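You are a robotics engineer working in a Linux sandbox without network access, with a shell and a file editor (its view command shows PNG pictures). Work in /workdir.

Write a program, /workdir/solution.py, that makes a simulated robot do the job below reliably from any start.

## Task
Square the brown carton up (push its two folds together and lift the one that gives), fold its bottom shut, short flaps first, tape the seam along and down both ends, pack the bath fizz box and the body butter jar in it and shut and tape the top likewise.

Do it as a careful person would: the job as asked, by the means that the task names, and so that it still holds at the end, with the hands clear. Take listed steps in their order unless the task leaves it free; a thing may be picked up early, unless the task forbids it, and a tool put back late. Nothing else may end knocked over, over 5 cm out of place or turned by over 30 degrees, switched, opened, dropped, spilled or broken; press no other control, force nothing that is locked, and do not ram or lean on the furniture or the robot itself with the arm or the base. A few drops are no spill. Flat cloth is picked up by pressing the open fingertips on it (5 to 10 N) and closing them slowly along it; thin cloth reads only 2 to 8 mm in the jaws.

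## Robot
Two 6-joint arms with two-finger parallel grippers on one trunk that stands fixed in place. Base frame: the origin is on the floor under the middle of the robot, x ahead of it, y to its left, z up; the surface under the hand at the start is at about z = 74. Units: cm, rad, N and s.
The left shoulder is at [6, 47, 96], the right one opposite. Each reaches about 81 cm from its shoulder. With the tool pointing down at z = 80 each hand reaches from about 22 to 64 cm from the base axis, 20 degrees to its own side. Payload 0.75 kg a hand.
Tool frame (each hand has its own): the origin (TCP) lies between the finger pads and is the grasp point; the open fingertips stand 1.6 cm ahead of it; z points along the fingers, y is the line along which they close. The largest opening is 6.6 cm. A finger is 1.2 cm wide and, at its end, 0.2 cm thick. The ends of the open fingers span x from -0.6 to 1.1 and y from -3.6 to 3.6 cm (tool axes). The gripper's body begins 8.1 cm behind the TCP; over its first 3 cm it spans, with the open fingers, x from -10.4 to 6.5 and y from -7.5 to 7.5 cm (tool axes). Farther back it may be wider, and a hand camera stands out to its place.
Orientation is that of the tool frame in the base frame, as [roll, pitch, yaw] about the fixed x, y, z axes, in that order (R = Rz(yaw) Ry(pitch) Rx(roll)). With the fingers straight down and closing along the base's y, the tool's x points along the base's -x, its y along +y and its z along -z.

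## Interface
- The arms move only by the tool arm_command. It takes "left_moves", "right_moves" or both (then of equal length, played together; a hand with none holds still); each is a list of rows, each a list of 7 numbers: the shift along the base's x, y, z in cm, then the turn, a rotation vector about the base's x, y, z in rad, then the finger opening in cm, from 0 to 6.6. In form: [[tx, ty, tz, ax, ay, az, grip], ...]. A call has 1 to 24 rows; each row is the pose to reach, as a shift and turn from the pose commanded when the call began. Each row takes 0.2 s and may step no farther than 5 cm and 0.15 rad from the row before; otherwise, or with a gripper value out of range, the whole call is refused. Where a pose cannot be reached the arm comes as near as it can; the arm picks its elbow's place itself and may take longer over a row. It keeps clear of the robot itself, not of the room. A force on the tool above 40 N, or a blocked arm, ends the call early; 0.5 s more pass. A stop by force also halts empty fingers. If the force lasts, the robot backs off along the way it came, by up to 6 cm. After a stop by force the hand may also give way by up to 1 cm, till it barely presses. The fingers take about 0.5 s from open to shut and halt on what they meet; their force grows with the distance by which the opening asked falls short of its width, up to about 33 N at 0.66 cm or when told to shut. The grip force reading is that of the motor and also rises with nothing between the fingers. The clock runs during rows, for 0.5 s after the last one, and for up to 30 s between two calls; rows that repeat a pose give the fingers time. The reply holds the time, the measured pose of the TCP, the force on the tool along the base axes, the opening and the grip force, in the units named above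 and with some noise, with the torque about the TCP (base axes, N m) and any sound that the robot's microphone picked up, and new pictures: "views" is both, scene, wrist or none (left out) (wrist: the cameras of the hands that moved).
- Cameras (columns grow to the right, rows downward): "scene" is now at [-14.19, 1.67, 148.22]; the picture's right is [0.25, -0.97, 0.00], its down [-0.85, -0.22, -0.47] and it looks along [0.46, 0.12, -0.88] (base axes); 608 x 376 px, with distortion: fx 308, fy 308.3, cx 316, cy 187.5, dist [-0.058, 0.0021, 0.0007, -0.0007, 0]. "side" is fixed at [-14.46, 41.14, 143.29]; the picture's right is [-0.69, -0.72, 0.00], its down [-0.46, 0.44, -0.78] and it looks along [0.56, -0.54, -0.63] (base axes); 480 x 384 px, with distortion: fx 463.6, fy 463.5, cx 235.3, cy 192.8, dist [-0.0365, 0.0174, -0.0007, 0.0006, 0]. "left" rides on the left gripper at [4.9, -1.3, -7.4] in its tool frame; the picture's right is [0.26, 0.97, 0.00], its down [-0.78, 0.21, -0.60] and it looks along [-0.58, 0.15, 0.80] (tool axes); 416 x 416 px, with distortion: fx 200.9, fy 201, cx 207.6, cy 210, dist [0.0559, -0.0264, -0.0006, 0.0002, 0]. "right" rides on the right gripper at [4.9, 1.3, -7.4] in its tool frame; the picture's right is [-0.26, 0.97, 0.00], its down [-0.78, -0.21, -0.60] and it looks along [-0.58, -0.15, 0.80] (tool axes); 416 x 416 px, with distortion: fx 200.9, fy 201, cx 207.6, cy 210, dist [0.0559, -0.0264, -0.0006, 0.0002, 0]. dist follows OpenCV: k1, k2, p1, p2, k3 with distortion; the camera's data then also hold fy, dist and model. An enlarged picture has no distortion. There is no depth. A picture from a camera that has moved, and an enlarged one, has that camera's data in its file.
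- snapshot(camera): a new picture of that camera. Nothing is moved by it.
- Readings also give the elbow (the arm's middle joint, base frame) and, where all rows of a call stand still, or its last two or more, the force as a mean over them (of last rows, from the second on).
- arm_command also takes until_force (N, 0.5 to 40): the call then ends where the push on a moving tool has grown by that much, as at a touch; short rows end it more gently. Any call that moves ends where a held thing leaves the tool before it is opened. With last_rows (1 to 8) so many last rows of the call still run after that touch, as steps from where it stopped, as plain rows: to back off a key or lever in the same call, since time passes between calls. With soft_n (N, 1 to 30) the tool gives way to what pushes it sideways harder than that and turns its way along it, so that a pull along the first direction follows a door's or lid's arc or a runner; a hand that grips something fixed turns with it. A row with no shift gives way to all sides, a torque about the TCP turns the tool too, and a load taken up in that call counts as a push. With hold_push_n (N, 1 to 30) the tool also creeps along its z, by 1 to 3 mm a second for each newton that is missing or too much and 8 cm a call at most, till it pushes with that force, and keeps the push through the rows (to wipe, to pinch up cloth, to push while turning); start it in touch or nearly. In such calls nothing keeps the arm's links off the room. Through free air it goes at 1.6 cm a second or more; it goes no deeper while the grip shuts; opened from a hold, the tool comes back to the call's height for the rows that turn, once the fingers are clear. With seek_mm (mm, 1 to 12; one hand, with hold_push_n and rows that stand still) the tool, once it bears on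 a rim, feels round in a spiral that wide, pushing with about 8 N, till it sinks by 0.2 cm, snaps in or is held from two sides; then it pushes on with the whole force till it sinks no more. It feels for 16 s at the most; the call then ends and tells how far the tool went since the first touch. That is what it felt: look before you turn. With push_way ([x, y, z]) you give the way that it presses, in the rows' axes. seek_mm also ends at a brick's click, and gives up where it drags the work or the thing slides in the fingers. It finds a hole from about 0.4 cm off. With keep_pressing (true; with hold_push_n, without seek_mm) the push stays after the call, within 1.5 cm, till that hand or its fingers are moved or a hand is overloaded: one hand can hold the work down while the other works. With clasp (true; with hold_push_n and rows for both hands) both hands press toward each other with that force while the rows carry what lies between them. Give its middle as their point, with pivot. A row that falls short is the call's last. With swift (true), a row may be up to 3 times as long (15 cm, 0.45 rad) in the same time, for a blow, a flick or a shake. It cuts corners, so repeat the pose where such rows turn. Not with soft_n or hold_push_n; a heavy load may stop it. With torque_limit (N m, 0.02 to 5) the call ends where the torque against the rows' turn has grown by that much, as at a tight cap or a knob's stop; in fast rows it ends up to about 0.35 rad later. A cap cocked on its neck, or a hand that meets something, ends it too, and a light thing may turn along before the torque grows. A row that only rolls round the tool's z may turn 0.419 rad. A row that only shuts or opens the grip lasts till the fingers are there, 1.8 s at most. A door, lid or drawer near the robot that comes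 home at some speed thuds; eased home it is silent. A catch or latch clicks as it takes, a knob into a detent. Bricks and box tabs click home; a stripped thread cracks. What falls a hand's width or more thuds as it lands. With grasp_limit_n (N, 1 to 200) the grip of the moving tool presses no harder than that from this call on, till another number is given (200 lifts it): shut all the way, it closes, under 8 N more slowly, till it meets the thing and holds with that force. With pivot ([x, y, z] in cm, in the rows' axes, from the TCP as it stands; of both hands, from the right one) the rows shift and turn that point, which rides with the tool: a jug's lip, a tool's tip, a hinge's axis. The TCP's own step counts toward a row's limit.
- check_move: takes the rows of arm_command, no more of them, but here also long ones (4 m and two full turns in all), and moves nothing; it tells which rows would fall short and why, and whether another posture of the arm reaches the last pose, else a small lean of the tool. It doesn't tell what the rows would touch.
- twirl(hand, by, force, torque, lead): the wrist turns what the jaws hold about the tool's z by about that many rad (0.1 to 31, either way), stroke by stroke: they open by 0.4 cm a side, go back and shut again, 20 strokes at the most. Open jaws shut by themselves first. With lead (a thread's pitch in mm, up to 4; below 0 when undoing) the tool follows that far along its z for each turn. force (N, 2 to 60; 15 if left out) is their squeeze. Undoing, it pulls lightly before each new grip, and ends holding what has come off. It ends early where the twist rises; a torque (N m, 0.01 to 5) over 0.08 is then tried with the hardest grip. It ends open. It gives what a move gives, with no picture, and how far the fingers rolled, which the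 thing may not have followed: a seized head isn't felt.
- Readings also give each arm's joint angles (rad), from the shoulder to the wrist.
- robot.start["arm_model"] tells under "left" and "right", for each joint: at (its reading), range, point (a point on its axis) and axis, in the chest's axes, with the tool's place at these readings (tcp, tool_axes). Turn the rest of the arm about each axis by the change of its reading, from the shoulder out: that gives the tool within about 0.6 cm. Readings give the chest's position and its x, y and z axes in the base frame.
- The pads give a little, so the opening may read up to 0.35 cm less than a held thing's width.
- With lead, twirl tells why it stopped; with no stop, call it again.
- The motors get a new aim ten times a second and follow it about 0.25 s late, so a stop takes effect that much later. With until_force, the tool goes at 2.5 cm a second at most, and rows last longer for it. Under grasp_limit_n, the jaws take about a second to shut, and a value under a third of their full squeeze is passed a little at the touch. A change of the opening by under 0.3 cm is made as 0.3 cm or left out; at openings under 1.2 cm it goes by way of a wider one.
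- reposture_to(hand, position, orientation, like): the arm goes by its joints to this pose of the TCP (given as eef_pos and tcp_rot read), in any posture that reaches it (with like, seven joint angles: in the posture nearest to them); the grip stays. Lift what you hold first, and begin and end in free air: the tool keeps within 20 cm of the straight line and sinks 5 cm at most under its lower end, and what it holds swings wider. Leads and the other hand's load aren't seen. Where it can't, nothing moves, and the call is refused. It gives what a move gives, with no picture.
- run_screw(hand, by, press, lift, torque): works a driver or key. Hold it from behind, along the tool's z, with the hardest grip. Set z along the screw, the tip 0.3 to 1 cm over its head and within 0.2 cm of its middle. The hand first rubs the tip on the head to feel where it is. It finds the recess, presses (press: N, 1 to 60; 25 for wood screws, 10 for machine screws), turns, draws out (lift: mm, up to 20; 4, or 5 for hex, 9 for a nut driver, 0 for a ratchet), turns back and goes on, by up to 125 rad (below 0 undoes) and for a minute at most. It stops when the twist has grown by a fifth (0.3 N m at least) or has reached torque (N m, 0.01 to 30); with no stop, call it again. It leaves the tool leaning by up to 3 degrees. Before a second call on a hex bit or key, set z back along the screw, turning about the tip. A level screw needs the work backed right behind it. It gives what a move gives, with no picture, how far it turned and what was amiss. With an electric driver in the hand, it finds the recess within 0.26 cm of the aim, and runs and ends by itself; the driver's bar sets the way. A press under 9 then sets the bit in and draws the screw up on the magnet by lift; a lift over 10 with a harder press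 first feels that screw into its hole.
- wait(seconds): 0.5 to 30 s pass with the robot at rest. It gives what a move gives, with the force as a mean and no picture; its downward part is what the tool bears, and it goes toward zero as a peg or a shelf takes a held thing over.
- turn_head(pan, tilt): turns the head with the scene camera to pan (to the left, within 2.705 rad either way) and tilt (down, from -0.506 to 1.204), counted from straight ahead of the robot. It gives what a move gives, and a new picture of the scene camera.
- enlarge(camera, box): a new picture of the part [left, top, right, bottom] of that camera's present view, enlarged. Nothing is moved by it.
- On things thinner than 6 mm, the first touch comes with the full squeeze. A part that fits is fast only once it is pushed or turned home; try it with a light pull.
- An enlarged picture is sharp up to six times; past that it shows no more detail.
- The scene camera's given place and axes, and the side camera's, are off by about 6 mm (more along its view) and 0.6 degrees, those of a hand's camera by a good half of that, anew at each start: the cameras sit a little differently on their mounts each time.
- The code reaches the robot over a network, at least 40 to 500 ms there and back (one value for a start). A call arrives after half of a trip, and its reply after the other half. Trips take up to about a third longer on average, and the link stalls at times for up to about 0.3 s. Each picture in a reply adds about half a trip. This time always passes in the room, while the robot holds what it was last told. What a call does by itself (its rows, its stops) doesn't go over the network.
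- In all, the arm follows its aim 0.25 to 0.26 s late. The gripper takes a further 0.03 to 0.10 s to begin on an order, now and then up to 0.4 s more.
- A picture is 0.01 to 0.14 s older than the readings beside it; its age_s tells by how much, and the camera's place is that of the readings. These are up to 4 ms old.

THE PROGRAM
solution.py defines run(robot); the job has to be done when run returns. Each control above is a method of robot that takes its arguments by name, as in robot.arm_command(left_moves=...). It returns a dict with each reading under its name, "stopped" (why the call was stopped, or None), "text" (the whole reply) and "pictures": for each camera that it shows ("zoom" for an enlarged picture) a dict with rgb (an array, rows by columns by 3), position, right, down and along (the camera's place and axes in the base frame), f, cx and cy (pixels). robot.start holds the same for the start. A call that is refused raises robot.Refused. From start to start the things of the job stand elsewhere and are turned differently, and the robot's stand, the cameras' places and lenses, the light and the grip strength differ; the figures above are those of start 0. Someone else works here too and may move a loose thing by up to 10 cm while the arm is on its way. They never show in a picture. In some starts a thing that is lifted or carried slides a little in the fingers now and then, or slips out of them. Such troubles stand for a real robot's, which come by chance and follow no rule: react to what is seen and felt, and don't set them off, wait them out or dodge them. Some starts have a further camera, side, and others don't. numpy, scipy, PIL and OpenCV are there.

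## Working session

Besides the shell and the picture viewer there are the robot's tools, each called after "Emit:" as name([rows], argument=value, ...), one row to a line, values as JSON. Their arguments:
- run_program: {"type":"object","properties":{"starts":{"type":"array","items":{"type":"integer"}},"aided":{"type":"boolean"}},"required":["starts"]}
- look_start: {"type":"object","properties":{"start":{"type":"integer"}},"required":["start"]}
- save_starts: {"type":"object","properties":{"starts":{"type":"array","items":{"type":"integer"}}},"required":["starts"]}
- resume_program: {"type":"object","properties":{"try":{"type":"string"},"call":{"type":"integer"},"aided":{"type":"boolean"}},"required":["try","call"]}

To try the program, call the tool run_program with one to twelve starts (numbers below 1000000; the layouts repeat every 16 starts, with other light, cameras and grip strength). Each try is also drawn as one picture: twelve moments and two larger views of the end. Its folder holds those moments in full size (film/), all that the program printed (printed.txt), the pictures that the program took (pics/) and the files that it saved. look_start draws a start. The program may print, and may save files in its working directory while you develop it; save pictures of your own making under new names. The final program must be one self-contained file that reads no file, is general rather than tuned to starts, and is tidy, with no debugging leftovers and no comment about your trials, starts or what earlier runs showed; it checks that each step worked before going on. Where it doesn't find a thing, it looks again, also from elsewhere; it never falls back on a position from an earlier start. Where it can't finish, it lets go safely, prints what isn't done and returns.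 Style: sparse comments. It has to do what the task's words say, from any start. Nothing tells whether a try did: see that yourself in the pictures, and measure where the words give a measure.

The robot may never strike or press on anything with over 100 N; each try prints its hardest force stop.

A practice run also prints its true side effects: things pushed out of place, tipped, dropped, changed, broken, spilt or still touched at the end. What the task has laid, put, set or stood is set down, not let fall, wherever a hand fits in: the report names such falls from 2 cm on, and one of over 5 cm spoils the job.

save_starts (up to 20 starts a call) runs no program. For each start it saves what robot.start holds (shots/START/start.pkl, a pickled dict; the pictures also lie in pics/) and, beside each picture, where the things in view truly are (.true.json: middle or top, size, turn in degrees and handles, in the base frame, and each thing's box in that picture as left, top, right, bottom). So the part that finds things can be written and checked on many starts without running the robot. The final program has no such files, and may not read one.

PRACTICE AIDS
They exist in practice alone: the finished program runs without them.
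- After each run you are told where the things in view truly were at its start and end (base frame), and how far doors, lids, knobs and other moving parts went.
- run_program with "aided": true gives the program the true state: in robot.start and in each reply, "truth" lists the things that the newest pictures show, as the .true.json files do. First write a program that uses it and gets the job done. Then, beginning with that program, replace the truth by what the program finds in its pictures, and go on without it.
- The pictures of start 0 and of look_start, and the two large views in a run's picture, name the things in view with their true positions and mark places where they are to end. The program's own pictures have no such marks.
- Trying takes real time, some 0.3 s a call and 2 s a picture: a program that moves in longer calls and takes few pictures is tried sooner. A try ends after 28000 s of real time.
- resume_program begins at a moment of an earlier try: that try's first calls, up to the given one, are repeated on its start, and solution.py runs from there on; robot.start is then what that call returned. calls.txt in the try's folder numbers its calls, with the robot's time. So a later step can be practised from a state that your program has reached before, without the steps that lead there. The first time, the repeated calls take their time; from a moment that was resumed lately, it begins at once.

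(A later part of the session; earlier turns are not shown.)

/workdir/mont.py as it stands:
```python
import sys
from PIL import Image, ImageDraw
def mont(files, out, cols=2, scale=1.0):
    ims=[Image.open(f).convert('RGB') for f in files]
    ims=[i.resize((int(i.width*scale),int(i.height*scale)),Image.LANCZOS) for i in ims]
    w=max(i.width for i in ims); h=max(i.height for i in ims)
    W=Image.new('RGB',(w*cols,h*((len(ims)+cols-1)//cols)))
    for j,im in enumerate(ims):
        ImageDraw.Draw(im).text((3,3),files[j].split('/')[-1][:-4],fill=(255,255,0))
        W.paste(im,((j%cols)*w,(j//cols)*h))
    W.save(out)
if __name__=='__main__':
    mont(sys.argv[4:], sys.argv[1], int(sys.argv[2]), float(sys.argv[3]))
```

```bash
cd /workdir && ls && cat dev/core.py && cat dev/dbg.py && cat dev/e15.py
```

```text
dev
last.sh
mont.py
pics
res.py
runs
shots
solution.py
start0
import cv2
import numpy as np
from scipy.spatial.transform import Rotation as Rot

HANDS = ('left', 'right')
X, Y, Z = np.eye(3)
TIP = 1.6


class Trouble(Exception):
    """A step that cannot be carried out."""


def vec(*v):
    return np.array(v, float)


def unit(v):
    v = np.asarray(v, float)
    return v / np.linalg.norm(v)


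def expm(w):
    return cv2.Rodrigues(np.asarray(w, float))[0]


def logm(R):
    return Rot.from_matrix(R).as_rotvec()


def turn(axis, deg):
    return expm(unit(axis) * np.radians(deg))


def heading(deg):
    return turn(Z, deg) @ X


def frame(z, x=None, y=None):
    z = unit(z)
    if x is None:
        x = np.cross(y, z)
    x = unit(x - z * (x @ z))
    return np.column_stack([x, np.cross(z, x), z])


DOWN = frame(-Z, y=Y)


def about_y(a):
    return expm(Y * a)


def about_z(a):
    return expm(Z * a)


class Arm:
    """Kinematics of one arm, and the lag that friction gives its joints."""

    def __init__(self, start, side):
        model = start['arm_model'][side]
        self.used = [i for i, a in enumerate(model['axis']) if np.any(a)]
        points = np.array(model['point'])[self.used] + start['chest position']
        self.limits = np.array(model['range'])[self.used]
        self.shoulder = points[1]
        self.upper = np.linalg.norm(points[2] - points[1])
        self.fore = np.linalg.norm(points[4] - points[2])
        self.hand = np.linalg.norm(vec(*model['tcp']) + start['chest position'] - points[4])
        rise = (points[2] - points[1])[2] / self.upper
        self.crook = np.arccos(rise) - model['at'][self.used[1]]
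        self.sense = np.sign(model['axis'][0][2])
        self.grip = start[side + '_opening']
        self.trim = np.zeros(6)

    def links(self, q):
        """Elbow, wrist, and the tool's position and orientation."""
        s = self.sense
        base = about_z(s * q[0])
        fore = base @ about_y(q[1] + q[2])
        R = fore @ about_z(s * q[3]) @ about_y(q[4]) @ about_z(s * q[5])
        elbow = self.shoulder + self.upper * (base @ about_y(q[1] + self.crook))[:, 2]
        wrist = elbow + self.fore * fore[:, 2]
        return elbow, wrist, wrist + self.hand * R[:, 2], R

    def fk(self, q):
        return self.links(q)[2:]

    def ik(self, p, R, bend=1):
        """Joints with the wrist bent the given way, or None."""
        w = p - self.hand * R[:, 2] - self.shoulder
        d, a, b = np.linalg.norm(w), self.upper, self.fore
        if not 10 < d < a + b - 0.5:
            return None
        aim, drop = np.arctan2(w[1], w[0]), np.arccos(w[2] / d)
        q2 = drop - np.arccos((a * a + d * d - b * b) / (2 * a * d)) - self.crook
        pitch = drop + np.arccos((b * b + d * d - a * a) / (2 * b * d))
        M = (about_z(aim) @ about_y(pitch)).T @ R
        s = self.sense
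        q = vec(s * aim, q2, pitch - q2, s * np.arctan2(bend * M[1, 2], bend * M[0, 2]),
                bend * np.arccos(np.clip(M[2, 2], -1, 1)), s * np.arctan2(bend * M[2, 1], -bend * M[2, 0]))
        return q if self.slack(q) > 0.04 else None

    def slack(self, q):
        return min((q - self.limits[:, 0]).min(), (self.limits[:, 1] - q).min())

    def nearest(self, p, R, q):
        found = [s for s in (self.ik(p, R, 1), self.ik(p, R, -1)) if s is not None]
        return min(found, key=lambda s: np.abs(s - q).max(), default=None)

    def lag_band(self, q):
        reach = np.hypot(*(self.links(q)[1] - self.shoulder)[:2])
        return vec(-4, 0, -4, -6, -6, -4) / 1e3, vec(4, 8 + 0.8 * reach, 17, 6, 7, 4) / 1e3


class Rig:
    """Cartesian moves of both arms, with their friction made up for."""

    def __init__(self, robot):
        self.robot = robot
        self.read = robot.start
        self.cams = dict(robot.start.get('pictures') or {})
        self.arm = {h: Arm(robot.start, h) for h in HANDS}
        for h in HANDS:
            self.sync(h)

    def pos(self, h):
        return vec(*self.read[h + '_eef_pos'])

    def rot(self, h):
        return Rot.from_euler('xyz', self.read[h + '_tcp_rot']).as_matrix()

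    def tip(self, h):
        return self.pos(h) + TIP * self.rot(h)[:, 2]

    def joints(self, h):
        return np.array(self.read[h + '_joint angles'])[self.arm[h].used]

    def force(self, h):
        return vec(*self.read[h + '_force'])

    def opening(self, h):
        return self.read[h + '_opening']

    def lag(self, h):
        return self.pos(h) - self.arm[h].p

    def take(self, reply):
        if 'left_eef_pos' in reply:
            self.read = reply
        self.cams.update(reply.get('pictures') or {})
        return reply

    def sync(self, h):
        """After a stop the arm holds where it is."""
        a = self.arm[h]
        a.q = self.joints(h)
        a.off = np.mean(a.lag_band(a.q), axis=0)
        a.p, a.R = a.fk(a.q)
        a.sent = a.fk(a.q - a.off - a.trim)

    def repose(self, h, q=None):
        """Goes to these joints by the robot's own means; the commanded pose is then known."""
        a = self.arm[h]
        q = self.joints(h) if q is None else q
        p, R = a.fk(q)
        like = np.zeros(7)
        like[a.used] = q
        self.take(self.robot.reposture_to(hand=h, position=p.tolist(), like=like.tolist(),
                                          orientation=Rot.from_matrix(R).as_euler('xyz').tolist()))
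        self.sync(h)
        a.sent, a.off = (p, R), a.q - q - a.trim

    def stretch(self, start, aim, speed, spin, free):
        """Joints of each hand, row by row, along a straight line or (free) by the joints."""
        ends = {h: self.arm[h].fk(q) for h, q in start.items()}
        swing = {h: logm(aim[h][1] @ ends[h][1].T) for h in start}

        def joints(h, k, near):
            a, (p, R) = self.arm[h], ends[h]
            if free:
                q = a.ik(*aim[h][:2], np.sign(start[h][4]))
                q = None if q is None else start[h] + (q - start[h]) * k
            else:
                q = a.nearest(p + (aim[h][0] - p) * k, expm(swing[h] * k) @ R, near)
            if q is None:
                raise Trouble(f'the {h} hand cannot reach {np.round(aim[h][0])}')
            return q

        n = max(max(np.linalg.norm(aim[h][0] - ends[h][0]) / speed,
                    np.linalg.norm(swing[h]) / spin) for h in start)
        n = max(1, int(np.ceil(n / 0.2 - 1e-3)))
        rows, done, todo = [start], 0.0, [k / n for k in range(n, 0, -1)]
        while todo:
            row = {h: joints(h, todo[-1], rows[-1][h]) for h in start}
            if max(np.abs(row[h] - rows[-1][h]).max() for h in start) < 0.22:
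                rows.append(row)
                done = todo.pop()
            elif todo[-1] - done > 0.002:
                todo.append((done + todo[-1]) / 2)
            else:
                raise Trouble('a wrist would have to flip over')
        return rows[1:]

    def plan(self, paths, speed, spin, free=False):
        """Rows of (aim, joints, lag, pose to send, grip) for each hand."""
        rows = {h: [] for h in paths}
        last = {h: (self.arm[h].p, self.arm[h].R, self.arm[h].grip) for h in paths}
        q, off = ({h: getattr(self.arm[h], key) for h in paths} for key in ('q', 'off'))
        for step in zip(*paths.values()):
            last = {h: tuple(old if new is None else new for new, old in zip(s, last[h]))
                    for h, s in zip(paths, step)}
            for row in self.stretch(dict(q), last, speed, spin, free):
                for h, new in row.items():
                    a = self.arm[h]
                    low, high = a.lag_band(new)
                    off[h] = np.clip(off[h] - 6 * (new - q[h]), np.minimum(low, off[h]), np.maximum(high, off[h]))
                    q[h] = new
                    rows[h].append((a.fk(new), new, off[h], a.fk(new - off[h] - a.trim), last[h][2]))
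        return rows

    def move(self, paths, speed=14.0, spin=0.55, free=False, **options):
        """Follows lists of (position, orientation, grip), None for 'as it is'. False if stopped."""
        rows = self.plan(paths, min(speed, 20), min(spin, 0.65), free)
        sent = {h: self.arm[h].sent for h in rows}
        ready = []
        for step in zip(*rows.values()):
            step = dict(zip(rows, step))
            swing = {h: logm(r[3][1] @ sent[h][1].T) for h, r in step.items()}
            n = int(max(max(np.linalg.norm(r[3][0] - sent[h][0]) / 4.9, np.linalg.norm(swing[h]) / 0.148)
                        for h, r in step.items())) + 1
            for k in range(1, n + 1):
                ready.append({h: (*r[:3], (sent[h][0] + (r[3][0] - sent[h][0]) * k / n,
                                           expm(swing[h] * k / n) @ sent[h][1]), r[4])
                              for h, r in step.items()})
            sent = {h: r[3] for h, r in step.items()}
        for i in range(0, len(ready), 24):
            part = ready[i:i + 24]
            moves = {h + '_moves': [[*(r[h][3][0] - self.arm[h].sent[0]).tolist(),
                                     *logm(r[h][3][1] @ self.arm[h].sent[1].T).tolist(),
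                                     float(np.clip(r[h][4], 0, 6.6))] for r in part] for h in rows}
            reply = self.take(self.robot.arm_command(**moves, **options))
            for h, r in part[-1].items():
                a = self.arm[h]
                (a.p, a.R), a.q, a.off, a.sent, a.grip = r
            short = [h for h in rows if any(k.startswith(h + ' hand out of reach') for k in reply)]
            if reply['stopped'] or short:
                for h in rows if reply['stopped'] else short:
                    self.sync(h)
                return False
        return True

    def go(self, h, p=None, R=None, grip=None, **options):
        return self.move({h: [(p, R, grip)]}, **options)

    def shift(self, h, d, **options):
        return self.go(h, self.arm[h].p + d, **options)

    def settle(self, *hands):
        """In free air: takes up what the hands are still off their aims."""
        for h in hands:
            a = self.arm[h]
            now = self.joints(h)
            low, high = a.lag_band(now)
            edge = (a.off <= low + 1e-4) | (a.off >= high - 1e-4)
            a.trim = np.clip(a.trim + (now - a.q) * edge, -0.03, 0.03)
            a.off = a.off + (now - a.q) * ~edge
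            a.q = now
        self.move({h: [(None, None, None)] for h in hands})


def project(cam, points):
    d = np.asarray(points, float) - cam['position']
    depth = d @ cam['along']
    x, y = d @ cam['right'] / depth, d @ cam['down'] / depth
    if 'dist' in cam:
        k1, k2, p1, p2, k3 = cam['dist']
        r2 = x * x + y * y
        s = 1 + k1 * r2 + k2 * r2 ** 2 + k3 * r2 ** 3
        x, y = (x * s + 2 * p1 * x * y + p2 * (r2 + 2 * x * x),
                y * s + p1 * (r2 + 2 * y * y) + 2 * p2 * x * y)
    return np.stack([cam['cx'] + cam['f'] * x, cam['cy'] + cam.get('fy', cam['f']) * y], -1)

import json, pickle, os
from PIL import Image
np.set_printoptions(precision=2, suppress=True, linewidth=160)
def log(*a):
    with open('log.txt','a') as f: print(*a, file=f)
def truth(g): return {t['name']:t for t in g.read.get('truth') or []}
def fmt(v,d=1): return ','.join(f'{x:.{d}f}' for x in v)
def state(g, tag='', hands=HANDS, rot=False):
    T = truth(g); out = f"{tag} t={g.read['clock']:.0f} "
    c = T.get('brown carton')
    if c: out += f"C={fmt(c['centre'])} y{c['yaw']:.0f} t{c['tilt']} "
    for n in sorted(T):
        t = T[n]
        if 'now' in t and (abs(t['now'])>0.5 and 'flap' in n or 'left wall' in n or 'right wall' in n and 'brown carton left wall' not in T): out += ''.join(w[0] for w in n.split()[2:])+f"={t['now']:.0f} "
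    for h in hands:
        out += f"| {h[0]} {fmt(g.tip(h))} e={fmt(g.lag(h))} F={fmt(g.force(h),0)} "
        if rot: out += f"re={fmt(np.degrees(logm(g.rot(h)@g.arm[h].R.T)))} o={g.opening(h)} "
    log(out+(' STOP '+g.read['stopped'][11:70] if g.read['stopped'] else '')+''.join(' SHORT '+str(v)[:110] for k,v in g.read.items() if 'out of reach' in k))
    with open('truth.jsonl','a') as fo: fo.write(json.dumps({'tag':tag,'t':g.read['clock'],'truth':g.read.get('truth'),'aim':{h:[g.arm[h].p.tolist(),g.arm[h].R.tolist()] for h in HANDS},'r':{k:v for k,v in g.read.items() if k not in('pictures','truth','arm_model')}})+'\n')
def snap(g,cam): return g.take(g.robot.snapshot(camera=cam))['pictures'][cam]
def zoom(g,cam,P,half):
    c = g.cams[cam]; H,W = c['rgb'].shape[:2]
    u,v = project(c,P); hw = half*c['f']/np.linalg.norm(np.asarray(P)-c['position']); hh = hw*H/W
    box = [int(max(0,u-hw)),int(max(0,v-hh)),int(min(W,u+hw)),int(min(H,v+hh))]
    try: return g.take(g.robot.enlarge(camera=cam,box=box))['pictures']['zoom']
    except g.robot.Refused as e: log('refused',e)
def head(g,pan,tilt): return g.take(g.robot.turn_head(pan=pan,tilt=tilt))
def tp(P,R,grip=None): return (np.asarray(P,float)-TIP*R[:,2],R,grip)
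import re, time
def which():
    m = re.search(r'start(\d+)', os.getcwd())
    return int(m.group(1)) if m else -1
def tl(g,*names):
    T=truth(g)
    for n in T:
        if any(k in n for k in names): log('   ',{k:v for k,v in T[n].items() if k not in('box','size','moves','shut_open')})
ROLLER = vec(23.5,-3.4,0)
def gun_truth(g, R0):
    from scipy.optimize import least_squares
    t = truth(g).get('red tape gun')
    if not t: return None
    c,o = vec(*t['centre']),vec(*t['handles'][0])
    def res(w):
        R=expm(w)@R0; dy=(np.arctan2(R[1,0],R[0,0])-np.radians(t['yaw'])+np.pi)%(2*np.pi)-np.pi
        return np.r_[(R@vec(9.34,1.70,0)-(c-o))/0.05, dy*np.hypot(*R[:2,0])/0.006, (np.arccos(R[2,2])-np.radians(t['tilt']))/0.006, w/0.2]
    R=expm(least_squares(res,np.zeros(3)).x)@R0
    return (o+c-R@vec(9.34,1.70,0))/2, R
class Held:
    def __init__(s,g,phi=38,gx=4.3):
        s.g=g; s.R=(turn(Y,-phi)@DOWN).T; s.p=vec(0,0,1.4)-s.R@vec(gx,0,-1.7)
    def measure(s,tag=''):
        g=s.g; m=gun_truth(g,g.rot('right')@s.R)
        if m is None or np.linalg.norm(m[0]-g.pos('right'))>9: log('   no gun'); return
        R=g.rot('right').T@m[1]; p=g.rot('right').T@(m[0]-g.pos('right'))
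        log(f'   gun {tag} roller={fmt(m[0]+m[1]@ROLLER)} axis={fmt(m[1][:,2],2)} dR={fmt(np.degrees(logm(s.R.T@R)))} droller={fmt(p+R@ROLLER-s.p-s.R@ROLLER)}')
        return p,R
    def update(s,tag=''):
        m=s.measure(tag)
        if m: s.p,s.R=m
    def pose(s,P,lean,az=0):
        Rg=turn(Z,az)@turn(Y,90-lean)@turn(X,90); R=Rg@s.R.T
        return (vec(*P)-R@(s.p+s.R@ROLLER),R,0)
def pick_gun(g,gx=4.3):
    g.go('right',vec(30,-28,106)); head(g,-0.5,0.85)
    t = truth(g).get('red tape gun',{'yaw':10,'handles':[[32.1,-46.3,76.9]]}); G = turn(Z,t['yaw']); o = vec(*t['handles'][0])
    R = G@DOWN; p = o+G@vec(gx,0,-0.2)
    g.move({'right':[(p+12*Z,R,5),(p+5*Z,R,5)]}); g.settle('right')
    g.go('right',p,speed=6); g.go('right',grip=0); g.take(g.robot.wait(seconds=0.5))
    g.shift('right',G@vec(3,0,20),speed=8)
    return Held(g),p,R
WALLS=('front','right','back','left')
def parts_model(c,R,th,fl):
    """truth-like points of the carton; fl[(wall,end)] in degrees"""
    d=vec(np.cos(th),0,np.sin(th)); n=vec(-np.sin(th),0,np.cos(th)); out={}
    for w,mid,inw,h in(('front',-7.525*d,Z,4.3),('back',7.525*d,-Z,4.3),('right',10.5*X,n,3.9),('left',-10.5*X,-n,3.9)):
        m=mid-0.175*inw
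        out['brown carton'+('' if w=='front' else f' {w} wall'),'centre']=m
        for e,s in(('top',1),('bottom',-1)):
            f=np.radians(fl.get((w,e),0)); p=m+s*h*Y
            out[f'brown carton {w} {e} flap','pivot']=p; out[f'brown carton {w} {e} flap','centre']=p+3.8*(s*Y*np.cos(f)+inw*np.sin(f))
    return {k:c+R@v for k,v in out.items()}
class CT: pass
def carton_truth(T):
    fl={(w,e):T[f'brown carton {w} {e} flap']['now'] for w in WALLS for e in('top','bottom') if f'brown carton {w} {e} flap' in T}
    ths=[T[f'brown carton {w} wall']['now'] if w!='back' else 180-T['brown carton back wall']['now'] for w in WALLS[1:] if f'brown carton {w} wall' in T]
    best=None
    for th in ([np.mean(ths)] if ths else range(0,136,1)):
        M=parts_model(np.zeros(3),np.eye(3),np.radians(th),fl); K=[k for k in M if k[0] in T and k[1] in T[k[0]]]
        if len(K)<3: return None
        A=np.array([M[k] for k in K]); B=np.array([T[k[0]][k[1]] for k in K]); a,b=A.mean(0),B.mean(0)
        r,e=Rot.align_vectors(B-b,A-a)
        if best is None or e<best[0]: best=(e,th,r.as_matrix(),b-r.as_matrix()@a)
    t=CT(); t.err,t.th,t.R,t.c=best; t.fl=fl; return t
def cstate(g,tag='',hands=HANDS):
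    t=carton_truth(truth(g)); out=f"{tag} t={g.read['clock']:.0f} "
    if t:
        out+=f"c={fmt(t.c)} e1={fmt(t.R[:,0],2)} top={fmt(t.R[:,1],2)} th={t.th:.0f} "
        for e in('bottom','top'): out+=e[0].upper()+'['+' '.join(f"{t.fl[w,e]:.0f}" if (w,e) in t.fl else '-' for w in ('front','back','right','left'))+'] '
    for h in hands: out += f"| {h[0]} {fmt(g.tip(h))} e={fmt(g.lag(h))} F={fmt(g.force(h),0)} "
    log(out+(' STOP '+g.read['stopped'][11:70] if g.read['stopped'] else '')+''.join(' SHORT '+str(v)[:110] for k,v in g.read.items() if 'out of reach' in k)+''.join(f' {k}={v}' for k,v in g.read.items() if 'sound' in k))
    with open('truth.jsonl','a') as fo: fo.write(json.dumps({'tag':tag,'t':g.read['clock'],'truth':g.read.get('truth'),'aim':{h:[g.arm[h].p.tolist(),g.arm[h].R.tolist()] for h in HANDS},'r':{k:v for k,v in g.read.items() if k not in('pictures','truth','arm_model')}})+'\n')
    return t
def save_ck(g,name,extra=None):
    g.take(g.robot.wait(seconds=0.5))
    pickle.dump({'arm':{h:dict(g.arm[h].__dict__) for h in HANDS},'cams':g.cams,'clock':g.read['clock'],'read':g.read,'extra':extra},open(f'ck_{name}.pkl','wb'))
    log(f"CK {name} {g.read['clock']}")
def load_ck(robot,path):
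    d=pickle.load(open(path,'rb')); g=Rig.__new__(Rig); g.robot=robot; g.read=robot.start if 'left_eef_pos' in robot.start else d['read']; g.cams=d['cams']; g.arm={}
    for h in HANDS: g.arm[h]=Arm.__new__(Arm); g.arm[h].__dict__.update(d['arm'][h])
    return g,d['extra']
def mock_resume(robot,path):
    g,extra=load_ck(robot,path)
    for h in HANDS: robot.q[h]=g.arm[h].q; robot.cmd[h]=g.arm[h].sent
    return g,extra
SEEN=set()
def news(g):
    for n,t in truth(g).items():
        if 'carton' not in n and n not in SEEN or 'tape' in n and 'gun' not in n: log('   NEW',{k:v for k,v in t.items() if k!='box'})
        SEEN.add(n)
    for k,v in g.read.items():
        if k not in SEEN and k not in('pictures','truth','text') and not k.startswith(('left_','right_')): log('   KEY',k,str(v)[:150])
        if 'sound' not in k: SEEN.add(k)
def holding(g):
    m=Rim(g)
    g.move({'right':[m.long('right',f,40,u=3) for f in (15,35,55,75,92)]},speed=6)
    p,R,o=m.hold(-6.5,9); transit(g,m,{'left':(p+1.5*m.V,R,o)})
    for hh,v in ((4,1.5),(1.5,0.5),(0.3,0),(-0.5,0)):
        p,R,o=m.hold(-6.5,hh); g.move({'left':[(p+v*m.V,R,o)]},speed=4); cstate(g,f'hold {hh}')
    g.move({'right':[m.long('right',90,40,u=3,up=3),m.long('right',60,40,u=3,up=9)]},speed=8); cstate(g,'alone'); zoom(g,'scene',m.c,26)
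    transit(g,m,{'right':(vec(30,-30,106),DOWN,5)})
    H,p,R=pick_gun(g); head(g,-0.25,0.85); H.update('lifted')
    g.arm['right'].gun=(H.p,H.R,p,R)
def taping(g):
    snap(g,'scene'); m=Rim(g); H=Held(g); az=np.degrees(np.arctan2(m.U[1],m.U[0]))
    if 'mock' not in os.getcwd(): H.p,H.R=g.arm['right'].gun[:2]
    def P(u,h,lean,v=0): return H.pose(m.at(u,v,h),lean,az)
    def step(tag,*ps,speed=4,pic=False):
        ok=g.move({'right':[P(*p) for p in ps]},speed=speed); cstate(g,tag); news(g)
        t=gun_truth(g,g.rot('right')@H.R)
        if t: r=t[0]+t[1]@ROLLER-m.o; log(f'      roller u,v,h={r@m.U:.1f},{r@m.V:.1f},{r[2]:.1f} lean={np.degrees(np.arctan2(t[1][:,0]@m.U,-t[1][2,0])):.0f} axis={fmt(t[1][:,2],2)}')
        if pic: zoom(g,'scene',m.c,24)
    g.move({'right':[P(9,6,-10,-16)]},free=True); snap(g,'scene'); H.update('upright')
    g.move({'right':[P(14.5,0,-12,-12),P(14.5,-5.5,-15)]},speed=10); g.settle('right'); H.update('far')
    step('touch',(11.9,-5.5,-15),speed=2); step('press',(11.4,-5.5,-15),speed=2); snap(g,'right')
    step('up',(11.4,-2.5,-15)); step('up',(11.4,0.5,-12))
    step('corner',(11.2,1.2,-10),(10.5,1.4,-8),speed=2)
    step('top',(6,1.3,-5),pic=True); step('top',(1.5,1.3,0),pic=True); snap(g,'right')
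    g.arm['right'].rim=m.__dict__
STAGES=[('longs',None),('holding',holding),('half',taping)]
```

```bash
cd /workdir && cat dev/e11.py dev/e14.py && cat res.py last.sh
```

```text
SIDE={'left':1,'right':-1}
def square(g):
    c = vec(*truth(g)['brown carton']['centre']); yaw=truth(g)['brown carton']['yaw']
    Q = turn(Z,yaw+90); W = lambda *v: vec(c[0],c[1],0)+Q@vec(*v)
    def RL(t): return Q@frame(turn(X,-t)@-Z, x=Y)
    def RR(t): return Q@frame(turn(X,t)@-Z, x=-Y)
    def wall():
        T=truth(g)
        return T['brown carton left wall']['now'] if 'brown carton left wall' in T else 180-T['brown carton back wall']['now']
    L,R = RL(22),RR(22)
    g.move({'left':[tp(W(0,13,82),L,0),tp(W(0,13,76),L,0)],'right':[tp(W(0,-28,82),R,0),tp(W(0,-28,76),R,0)]})
    g.settle(*HANDS)
    zl,zr=74.45,74.75
    for dl,dr in ((0,0),(0.15,0.15),(-0.1,0.3),(0.2,-0.2)):
        c = vec(*truth(g)['brown carton']['centre'])
        g.move({'left':[tp(W(0,12.5,zl+dl+.5),L),tp(W(0,11.3,zl+dl),L)],'right':[tp(W(0,-27.5,zr+dr+.5),R),tp(W(0,-26.3,zr+dr),R)]},speed=3)
        for k in range(3,7):
            yl,yr = 11.3-0.4*k, -26.3+0.4*k
            ok=g.move({'left':[tp(W(0,yl,zl+dl),L)],'right':[tp(W(0,yr,zr+dr),R)]},speed=2)
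            if not ok or g.force('left')[1]-g.force('right')[1]>36: break
        g.move({'right':[tp(W(0,yr+.05,zr+dr+1.2),R),tp(W(0,yr+.3,zr+dr+3.2),R)]},speed=2); cstate(g,'up')
        if wall()>4 or 'mock' in os.getcwd(): break
        g.move({'right':[tp(W(0,yr,zr),R)]},speed=4)
        g.move({'left':[tp(W(0,yl+0.5,zl),L),tp(W(0,13,zl+0.3),L)],'right':[tp(W(0,yr-0.5,zr),R),tp(W(0,-28,zr+0.3),R)]},speed=4)
    def at(th,rho,tl_,tr_,mid,inl=0,inr=0):
        r,a=np.radians([rho,th-rho]); A=21*vec(0,np.cos(r),np.sin(r)); C=15*vec(0,-np.cos(a),np.sin(a))
        B=vec(0,mid-(A+C)[1]/2,74.35); L,R=RL(tl_),RR(tr_); d=min(1,rho/15)*0.8; e=min(1,(th-rho)/20)*0.7
        return {'left':tp(W(*(B+A+(0.1-inl)*Y))+L[:,2]*d+L[:,0]*0.5*d,L),'right':tp(W(*(B+C+inr*Y))+R[:,2]*e+R[:,0]*0.35,R)}
    def go(*a,speed=5):
        g.move({h:[v] for h,v in at(*a).items()},speed=speed); cstate(g,f'at {a[:2]}')
    for a in ((25,0,22,22,-6.8,0.5,0.3),(40,8,22,22,-7,0.3,0.2),(60,20,25,22,-7),(75,28,28,22,-7),(90,37,32,24,-7),(105,46,36,26,-7),(120,56,40,30,-7),(133,66,40,34,-7)): go(*a)
    zoom(g,'scene',W(0,-7,84),26)
    g.take(g.robot.wait(seconds=10)); cstate(g,'held')
    for a in ((120,68,38,40,-7),(108,72,34,46,-7),(100,78,30,50,-7),(97,85,30,52,-7),(95,91,30,52,-7)): go(*a)
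    zoom(g,'scene',W(0,-7,84),26)
    g.move({'left':[(g.arm['left'].p+vec(0,6,0),None,None)],'right':[(g.arm['right'].p+vec(0,-4,2),None,None)]},speed=3); cstate(g,'released')
def clasp_poses(c,V,d,tilt,gap,grip=6.6):
    out={}; t=np.radians(tilt)
    for h,s in SIDE.items():
        R=frame(-s*V*np.cos(t)-d*np.sin(t),x=s*V*np.sin(t)-d*np.cos(t))
        out[h]=(c+s*V*(7.87+gap)-R@vec(-0.6 if tilt else 0.25,0,TIP),R,grip)
    return out
def both(g,*steps,**o): return g.move({h:[s[h] for s in steps] for h in HANDS},**o)
def rebend(g,poses,bend):
    g.move({h:[(vec(*g.arm[h].p[:2],max(g.arm[h].p[2],poses[h][0][2])),None,poses[h][2])] for h in poses})
    for h,(p,R,_) in poses.items():
        q=g.arm[h].ik(p,R,bend)
        if q is None: raise Trouble('no ik')
        g.repose(h,q)
    cstate(g,'rebent')
def squeeze(g,pose,V,want=14):
    both(g,pose(0.5),speed=4); base=(g.force('left')-g.force('right'))@V
    for gap in np.arange(-0.4,-2.2,-0.3):
        both(g,pose(gap),speed=2); f=(g.force('left')-g.force('right'))@V-base; cstate(g,f'squeeze {gap:.1f} f={f:.0f}')
        if f>want: break
    return gap
def stand(g,T=0):
    snap(g,'scene'); t=cstate(g,'lying'); w=t.R[:,1]; U=unit(vec(w[0],w[1],0)); V=np.cross(Z,U); c=t.c
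    if 'mock' in os.getcwd(): c=vec(35,-7,84.85)
    c=vec(c[0],c[1],84.85); yaw=np.degrees(np.arctan2(U[1],U[0])); c1=vec(32.5,-6,0); yaw1=-14
    def at(a,up,gap,skew=0):
        r=np.radians(a); z=74+11.9*np.sin(r)+10.85*np.cos(r)+up; k=a/90; Q=turn(Z,yaw*(1-k)+yaw1*k)@turn(Y,a)
        P=clasp_poses(vec(*(c*(1-k)+c1*k)[:2],z)+Q@vec(-1.5,0,2.5),Q@Y,-Q@X,T,gap)
        return {h:(p+SIDE[h]*skew/2*Q@Z,R,o) for h,(p,R,o) in P.items()}
    rebend(g,at(0,10,7),-1); both(g,at(0,0,3.5)); g.settle(*HANDS); cstate(g,'beside')
    gap=squeeze(g,lambda k:at(0,0,k),V)
    both(g,at(0,2.5,gap),speed=4); cstate(g,'lifted')
    for a in (30,60,90):
        both(g,*[at(b,2.5,gap) for b in (a-20,a-10,a)],speed=8); cstate(g,f'{a}')
    both(g,at(90,0.4,gap),speed=3); t=cstate(g,'down'); skew=0
    for _ in range(4):
        e=-15*np.cos(np.radians(t.th))
        if abs(e)<0.15 or 'mock' in os.getcwd(): break
        skew+=e; both(g,at(90,0.4,gap,skew),speed=2); t=cstate(g,f'skew {skew:.1f}')
    both(g,at(90,0,gap,skew),at(90,0,3,skew),speed=3); cstate(g,'free'); zoom(g,'scene',t.c,26)
    both(g,at(90,13,8))
STAGES=[('lying',square),('standing',stand)]
def run(robot):
    todo=STAGES
    if CK:
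        g,extra=(mock_resume if 'mock' in os.getcwd() else load_ck)(robot,CK); todo=STAGES[[s[0] for s in STAGES].index(STAGE)+1:]
    else:
        g = Rig(robot)
        for h in HANDS: g.repose(h)
        head(g,0.0,0.85)
    for name,f in todo:
        f(g); snap(g,'scene'); cstate(g,name); save_ck(g,name)
END={'left':-1,'right':1}
class Rim:
    def __init__(s,g,tag='rim'):
        t=cstate(g,tag)
        if 'mock' in os.getcwd(): t=CT(); t.c=vec(31.9,-5.9,85.9); t.R=turn(Z,-12)@np.diag([-1.,1,-1])[:,[0,2,1]]; t.th=np.pi/2
        U=unit(vec(*t.R[:2,0],0)); s.U=U*np.sign(U[0]); s.V=np.cross(Z,s.U); s.c=t.c; s.o=t.c+3.9*Z
    def at(s,u,v,h): return s.o+u*s.U+v*s.V+h*Z
    def long(s,h,f,tilt,r=5.6,off=0.4,u=0,up=0):
        k=SIDE[h]; a=np.radians(f); R=frame(turn(s.U,-k*tilt)@-Z,x=-k*s.V)
        return tp(s.at(u,k*(7.7-r*np.sin(a)+off*np.cos(a)),0.4+up+r*np.cos(a)+off*np.sin(a)),R,0)
    def end(s,h,A,H,o):
        e=END[h]; k=SIDE[h]; inw=-e*s.U; M=turn(s.U,-k*(20 if e>0 else 12)); up_=M@Z; t=np.radians(25)
        z=inw*np.sin(t)-up_*np.cos(t); R=frame(z,x=M@(k*s.V)); across=inw*np.cos(t)+up_*np.sin(t)
        return tp(s.at(e*(10.68-A),0,H)-across*o/2,R,o)
    def short(s,h,f,lead=0):
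        a=np.radians(f); r=np.interp(f,(30,105),(5.9,4.2)); A=r*np.sin(a)-0.3*np.cos(a); H=r*np.cos(a)+0.3*np.sin(a)
        return s.end(h,A+lead*np.interp(f,(0,15,45,75),(0,1,1,0)),H,min(np.interp(f,(15,60),(1,6)),(A+0.2)/0.9 if f>95 else 9))
    def wedge(s,u,hh,tilt=25,side=12,v=2.5):
        M=turn(s.U,-side); t=np.radians(tilt); z=s.U*np.sin(t)-M@Z*np.cos(t); across=s.U*np.cos(t)+M@Z*np.sin(t)
        return tp(s.at(u,v,hh)-3.45*across,frame(z,x=-M@s.V),6.6)
    def hold(s,u,hh,tilt=20):
        return tp(s.at(u,0,hh),frame(turn(s.V,-tilt)@-Z,x=s.U),6.6)
def two(f,*a,**k): return {h:f(h,*a,**k) for h in HANDS}
PARK={'left':vec(28,20,107),'right':vec(28,-29,107)}
def transit(g,m,poses,bend=1):
    g.move({h:[(PARK[h],None,None)] for h in poses},speed=18)
    for h,(p,R,o) in poses.items():
        if g.arm[h].q[4]*bend<0: g.repose(h,g.arm[h].ik(PARK[h],R,bend))
    g.move({h:[(PARK[h],R,o)] for h,(p,R,o) in poses.items()},free=True,spin=0.65)
    g.move({h:[v] for h,v in poses.items()},speed=18)
def splay(g):
    m=Rim(g); pose=lambda f,**k: two(m.long,f,22,off=-0.6,**k)
    transit(g,m,pose(20,up=6)); both(g,pose(20)); g.settle(*HANDS); cstate(g,'ready')
    for fs in ((0,-15,-30),(-45,-60),(-75,-90),(-105,)):
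        both(g,*[pose(f) for f in fs],speed=5); cstate(g,f'f {fs[-1]}')
    zoom(g,'scene',m.c,26)
    both(g,pose(-80),pose(-50,up=1),pose(-50,up=7),speed=8); cstate(g,'back')
def shorts(g):
    m=Rim(g)
    transit(g,m,{h:m.end(h,-1,10,1) for h in HANDS}); both(g,two(m.end,-2,8,1)); both(g,{'left':m.end('left',-2,1,1),'right':m.end('right',-2,5.9,1)}); g.settle(*HANDS); cstate(g,'ready')
    g.move({'left':[m.end('left',0,1,1)]},speed=4)
    for h in ('right','left'):
        if h=='left': g.move({h:[m.end(h,-1.5,1,1),m.end(h,-1.5,5.9,1)]},speed=8)
        for fs in ((0,15),(30,),(45,60),(75,90),(105,)):
            g.move({h:[m.short(h,f,0.8) for f in fs]},speed=4); cstate(g,f'{h} {fs[-1]}')
    zoom(g,'scene',m.c,26)
    both(g,two(m.short,120),speed=4); cstate(g,'120')
    both(g,two(m.short,100),two(m.short,75),two(m.end,3,5,6),two(m.end,3,9,6),speed=7); cstate(g,'back')
def longs(g):
    m=Rim(g)
    transit(g,m,{'left':m.wedge(5.0,12),'right':m.long('right',-70,40,r=11,u=3,up=6)}); g.move({'left':[m.wedge(5.0,5)],'right':[m.long('right',-85,40,r=9.5,u=3)]}); g.settle(*HANDS); cstate(g,'ready')
    for u,hh in ((5,2.5),(5,1),(4.8,-0.2)):
        g.move({'left':[m.wedge(u,hh)]},speed=4); cstate(g,f'wedge {hh}')
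    zoom(g,'scene',m.c,26)
    for fs in ((-85,-70,-55),(-40,-25),(-10,0),(15,30),(45,60),(75,90)):
        g.move({'right':[m.long('right',f,40,u=3) for f in fs]},speed=5); cstate(g,f'right {fs[-1]}')
        if fs[-1] in(30,90): zoom(g,'scene',m.c,26)
    g.move({'left':[m.wedge(4,3),m.wedge(3,9)]},speed=6); m2=Rim(g,'out')
    transit(g,m,{'left':m.long('left',-70,40,r=11,up=6)}); g.move({'left':[m.long('left',-85,40,r=9.5)]})
    for fs in ((-85,-70,-55,-40,-25),(-10,0,15,30),(45,60,75,90)):
        g.move({'left':[m2.long('left',f,40) for f in fs]},speed=5); cstate(g,f'left {fs[-1]}')
    g.take(g.robot.wait(seconds=3)); zoom(g,'scene',m.c,26)
    both(g,*[{'left':m2.long('left',f,40,up=up),'right':m.long('right',f,40,u=3,up=up)} for f,up in((70,0),(45,0),(25,0),(0,6))],speed=7); cstate(g,'back'); zoom(g,'scene',m.c,26)
STAGES=[('lying',square),('standing',stand),('shorts',shorts),('splayed',splay),('longs',longs)]
#!/usr/bin/env python3
"""res.py FILE RUN CK : builds solution.py resuming from a checkpoint, prints the call number"""
import sys,re,os,glob
src=''.join(open(f'/workdir/dev/{n}.py').read() for n in sys.argv[1].split(','))
if len(sys.argv)>2:
    run=sys.argv[2]; d=f'/workdir/runs/{run}'
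    t=float(re.search(rf'CK {sys.argv[3]} (\S+)',open(d+'/log.txt').read()).group(1))
    L=[l.split() for l in open(d+'/calls.txt') if l[0].isdigit()]
    k=min((l for l in L if 'wait' in l),key=lambda l:abs(float(l[1])-t)); print('resume',run,'call',k)
    src+=f"\nCK={d+'/ck_'+sys.argv[3]+'.pkl'!r}\nSTAGE={sys.argv[3]!r}\n"
else: src+="\nCK=STAGE=None\n"
open('/workdir/solution.py','w').write(src)
#!/bin/bash
# usage: last.sh cols scale [glob]
R=$(ls -d /workdir/runs/* | tail -1); echo $R; cat $R/log.txt 2>/dev/null | tail -${N:-60}
python3 /workdir/mont.py /workdir/pics/m.png ${1:-3} ${2:-1} $(ls $R/pics/*${3:-zoom}.png | tail -${M:-12})
```

Emit:
resume_program(try="031_start44", call=121, aided=true)

```text
start 44: the program ran to its end; ended at 264 s after 44 calls; force stops 0; side effects: order carton back bottom is still touched; order carton front bottom is still touched; order gun is still touched; picture: runs/032_start44/film.png
truly, at the start (base frame, cm): brown carton middle [34.7, -1.9, 74.2], turned -87.0 degrees; bath fizz box middle [46.5, 24.7, 77.4], turned -86.0 degrees; brown carton inside top [31.0, -2.1, 81.8], turned -87.0 degrees; body butter jar middle [37.4, 24.5, 77.6], turned -89.0 degrees; brown carton left wall middle [34.6, 1.1, 74.8], turned to 2.0 degrees (shut 90.0, open 0.0); order board middle [41.7, 24.6, 74.4], turned -89.0 degrees; brown carton left top flap middle [42.3, 1.5, 74.8], turned to 0.0 degrees (shut 90.0, open 0.0); brown carton left bottom flap middle [26.9, 0.6, 74.8], turned to 0.0 degrees (shut 90.0, open 0.0); brown carton front top flap middle [42.9, -1.5, 74.2], turned to 0.0 degrees (shut 90.0, open 0.0); brown carton front bottom flap middle [26.6, -2.4, 74.2], turned to 0.0 degrees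 (shut 90.0, open 0.0); brown carton back wall middle [35.6, -16.9, 75.1], turned to 178.0 degrees (shut 90.0, open 0.0); brown carton back top flap middle [43.7, -16.5, 75.1], turned to 0.0 degrees (shut 90.0, open 0.0); brown carton back bottom flap middle [27.4, -17.4, 75.1], turned to 0.0 degrees (shut 90.0, open 0.0); brown carton right wall middle [35.7, -19.9, 74.4], turned to 2.0 degrees (shut 90.0, open 0.0); brown carton right top flap middle [43.5, -19.5, 74.4], turned to -0.0 degrees (shut 90.0, open 0.0); brown carton right bottom flap middle [28.0, -20.3, 74.4], turned to -0.0 degrees (shut 90.0, open 0.0)
truly, at the end (base frame, cm): brown carton middle [33.5, 1.3, 85.9], turned 170.0 degrees; bath fizz box middle [46.5, 24.7, 77.4], turned -86.0 degrees; body butter jar middle [37.4, 24.5, 77.6], turned -89.0 degrees; brown carton right bottom flap middle [25.2, -5.1, 89.8], turned to 90.0 degrees (shut 90.0, open 0.0); brown carton right wall middle [21.5, -4.4, 85.9], turned to 88.2 degrees (shut 90.0, open 0.0); brown carton front bottom flap middle [32.9, -2.5, 90.2], turned to 90.3 degrees (shut 90.0, open 0.0); brown carton back bottom flap middle [31.1, -10.0, 90.3], turned to 88.7 degrees (shut 90.0, open 0.0); red tape gun middle [38.2, -7.4, 105.8], turned 158.0 degrees; brown carton back wall middle [30.4, -13.8, 85.9], turned to 91.8 degrees (shut 90.0, open 0.0); brown carton left bottom flap middle [38.8, -7.3, 89.8], turned to 90.0 degrees (shut 90.0, open 0.0); brown carton right top flap middle [21.5, -4.4, 78.1], turned to 0.5 degrees (shut 90.0, open 0.0); brown carton front top flap middle [33.6, 1.4, 77.8], turned to -1.0 degrees (shut 90.0, open 0.0); brown carton back top flap middle [30.5, -13.5, 77.8], turned to 3.8 degrees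 (shut 90.0, open 0.0); brown carton left wall middle [42.5, -8.1, 85.9], turned to 88.2 degrees (shut 90.0, open 0.0); order board middle [41.7, 24.6, 74.4], turned -89.0 degrees
truly, parts that move: brown carton left wall turns from 90 (shut) to 0 (open) degrees: 2 at the start, 2 to 90 on the way, 88.2 at the end; brown carton left top flap turns from 90 (shut) to 0 (open) degrees: 0 at the start, 0 to 0 on the way, 0 at the end; brown carton left bottom flap turns from 90 (shut) to 0 (open) degrees: 0 at the start, 0 to 115.5 on the way, 90 at the end; brown carton front top flap turns from 90 (shut) to 0 (open) degrees: 0 at the start, -1.1 to 2.3 on the way, -1 at the end; brown carton front bottom flap turns from 90 (shut) to 0 (open) degrees: 0 at the start, -99.5 to 90.3 on the way, 90.3 at the end; brown carton back wall turns from 90 (shut) to 0 (open) degrees: 178 at the start, 90 to 178 on the way, 91.8 at the end; brown carton back top flap turns from 90 (shut) to 0 (open) degrees: 0 at the start, 0 to 3.9 on the way, 3.8 at the end; brown carton back bottom flap turns from 90 (shut) to 0 (open) degrees: 0 at the start, -98.8 to 88.8 on the way, 88.7 at the end
```

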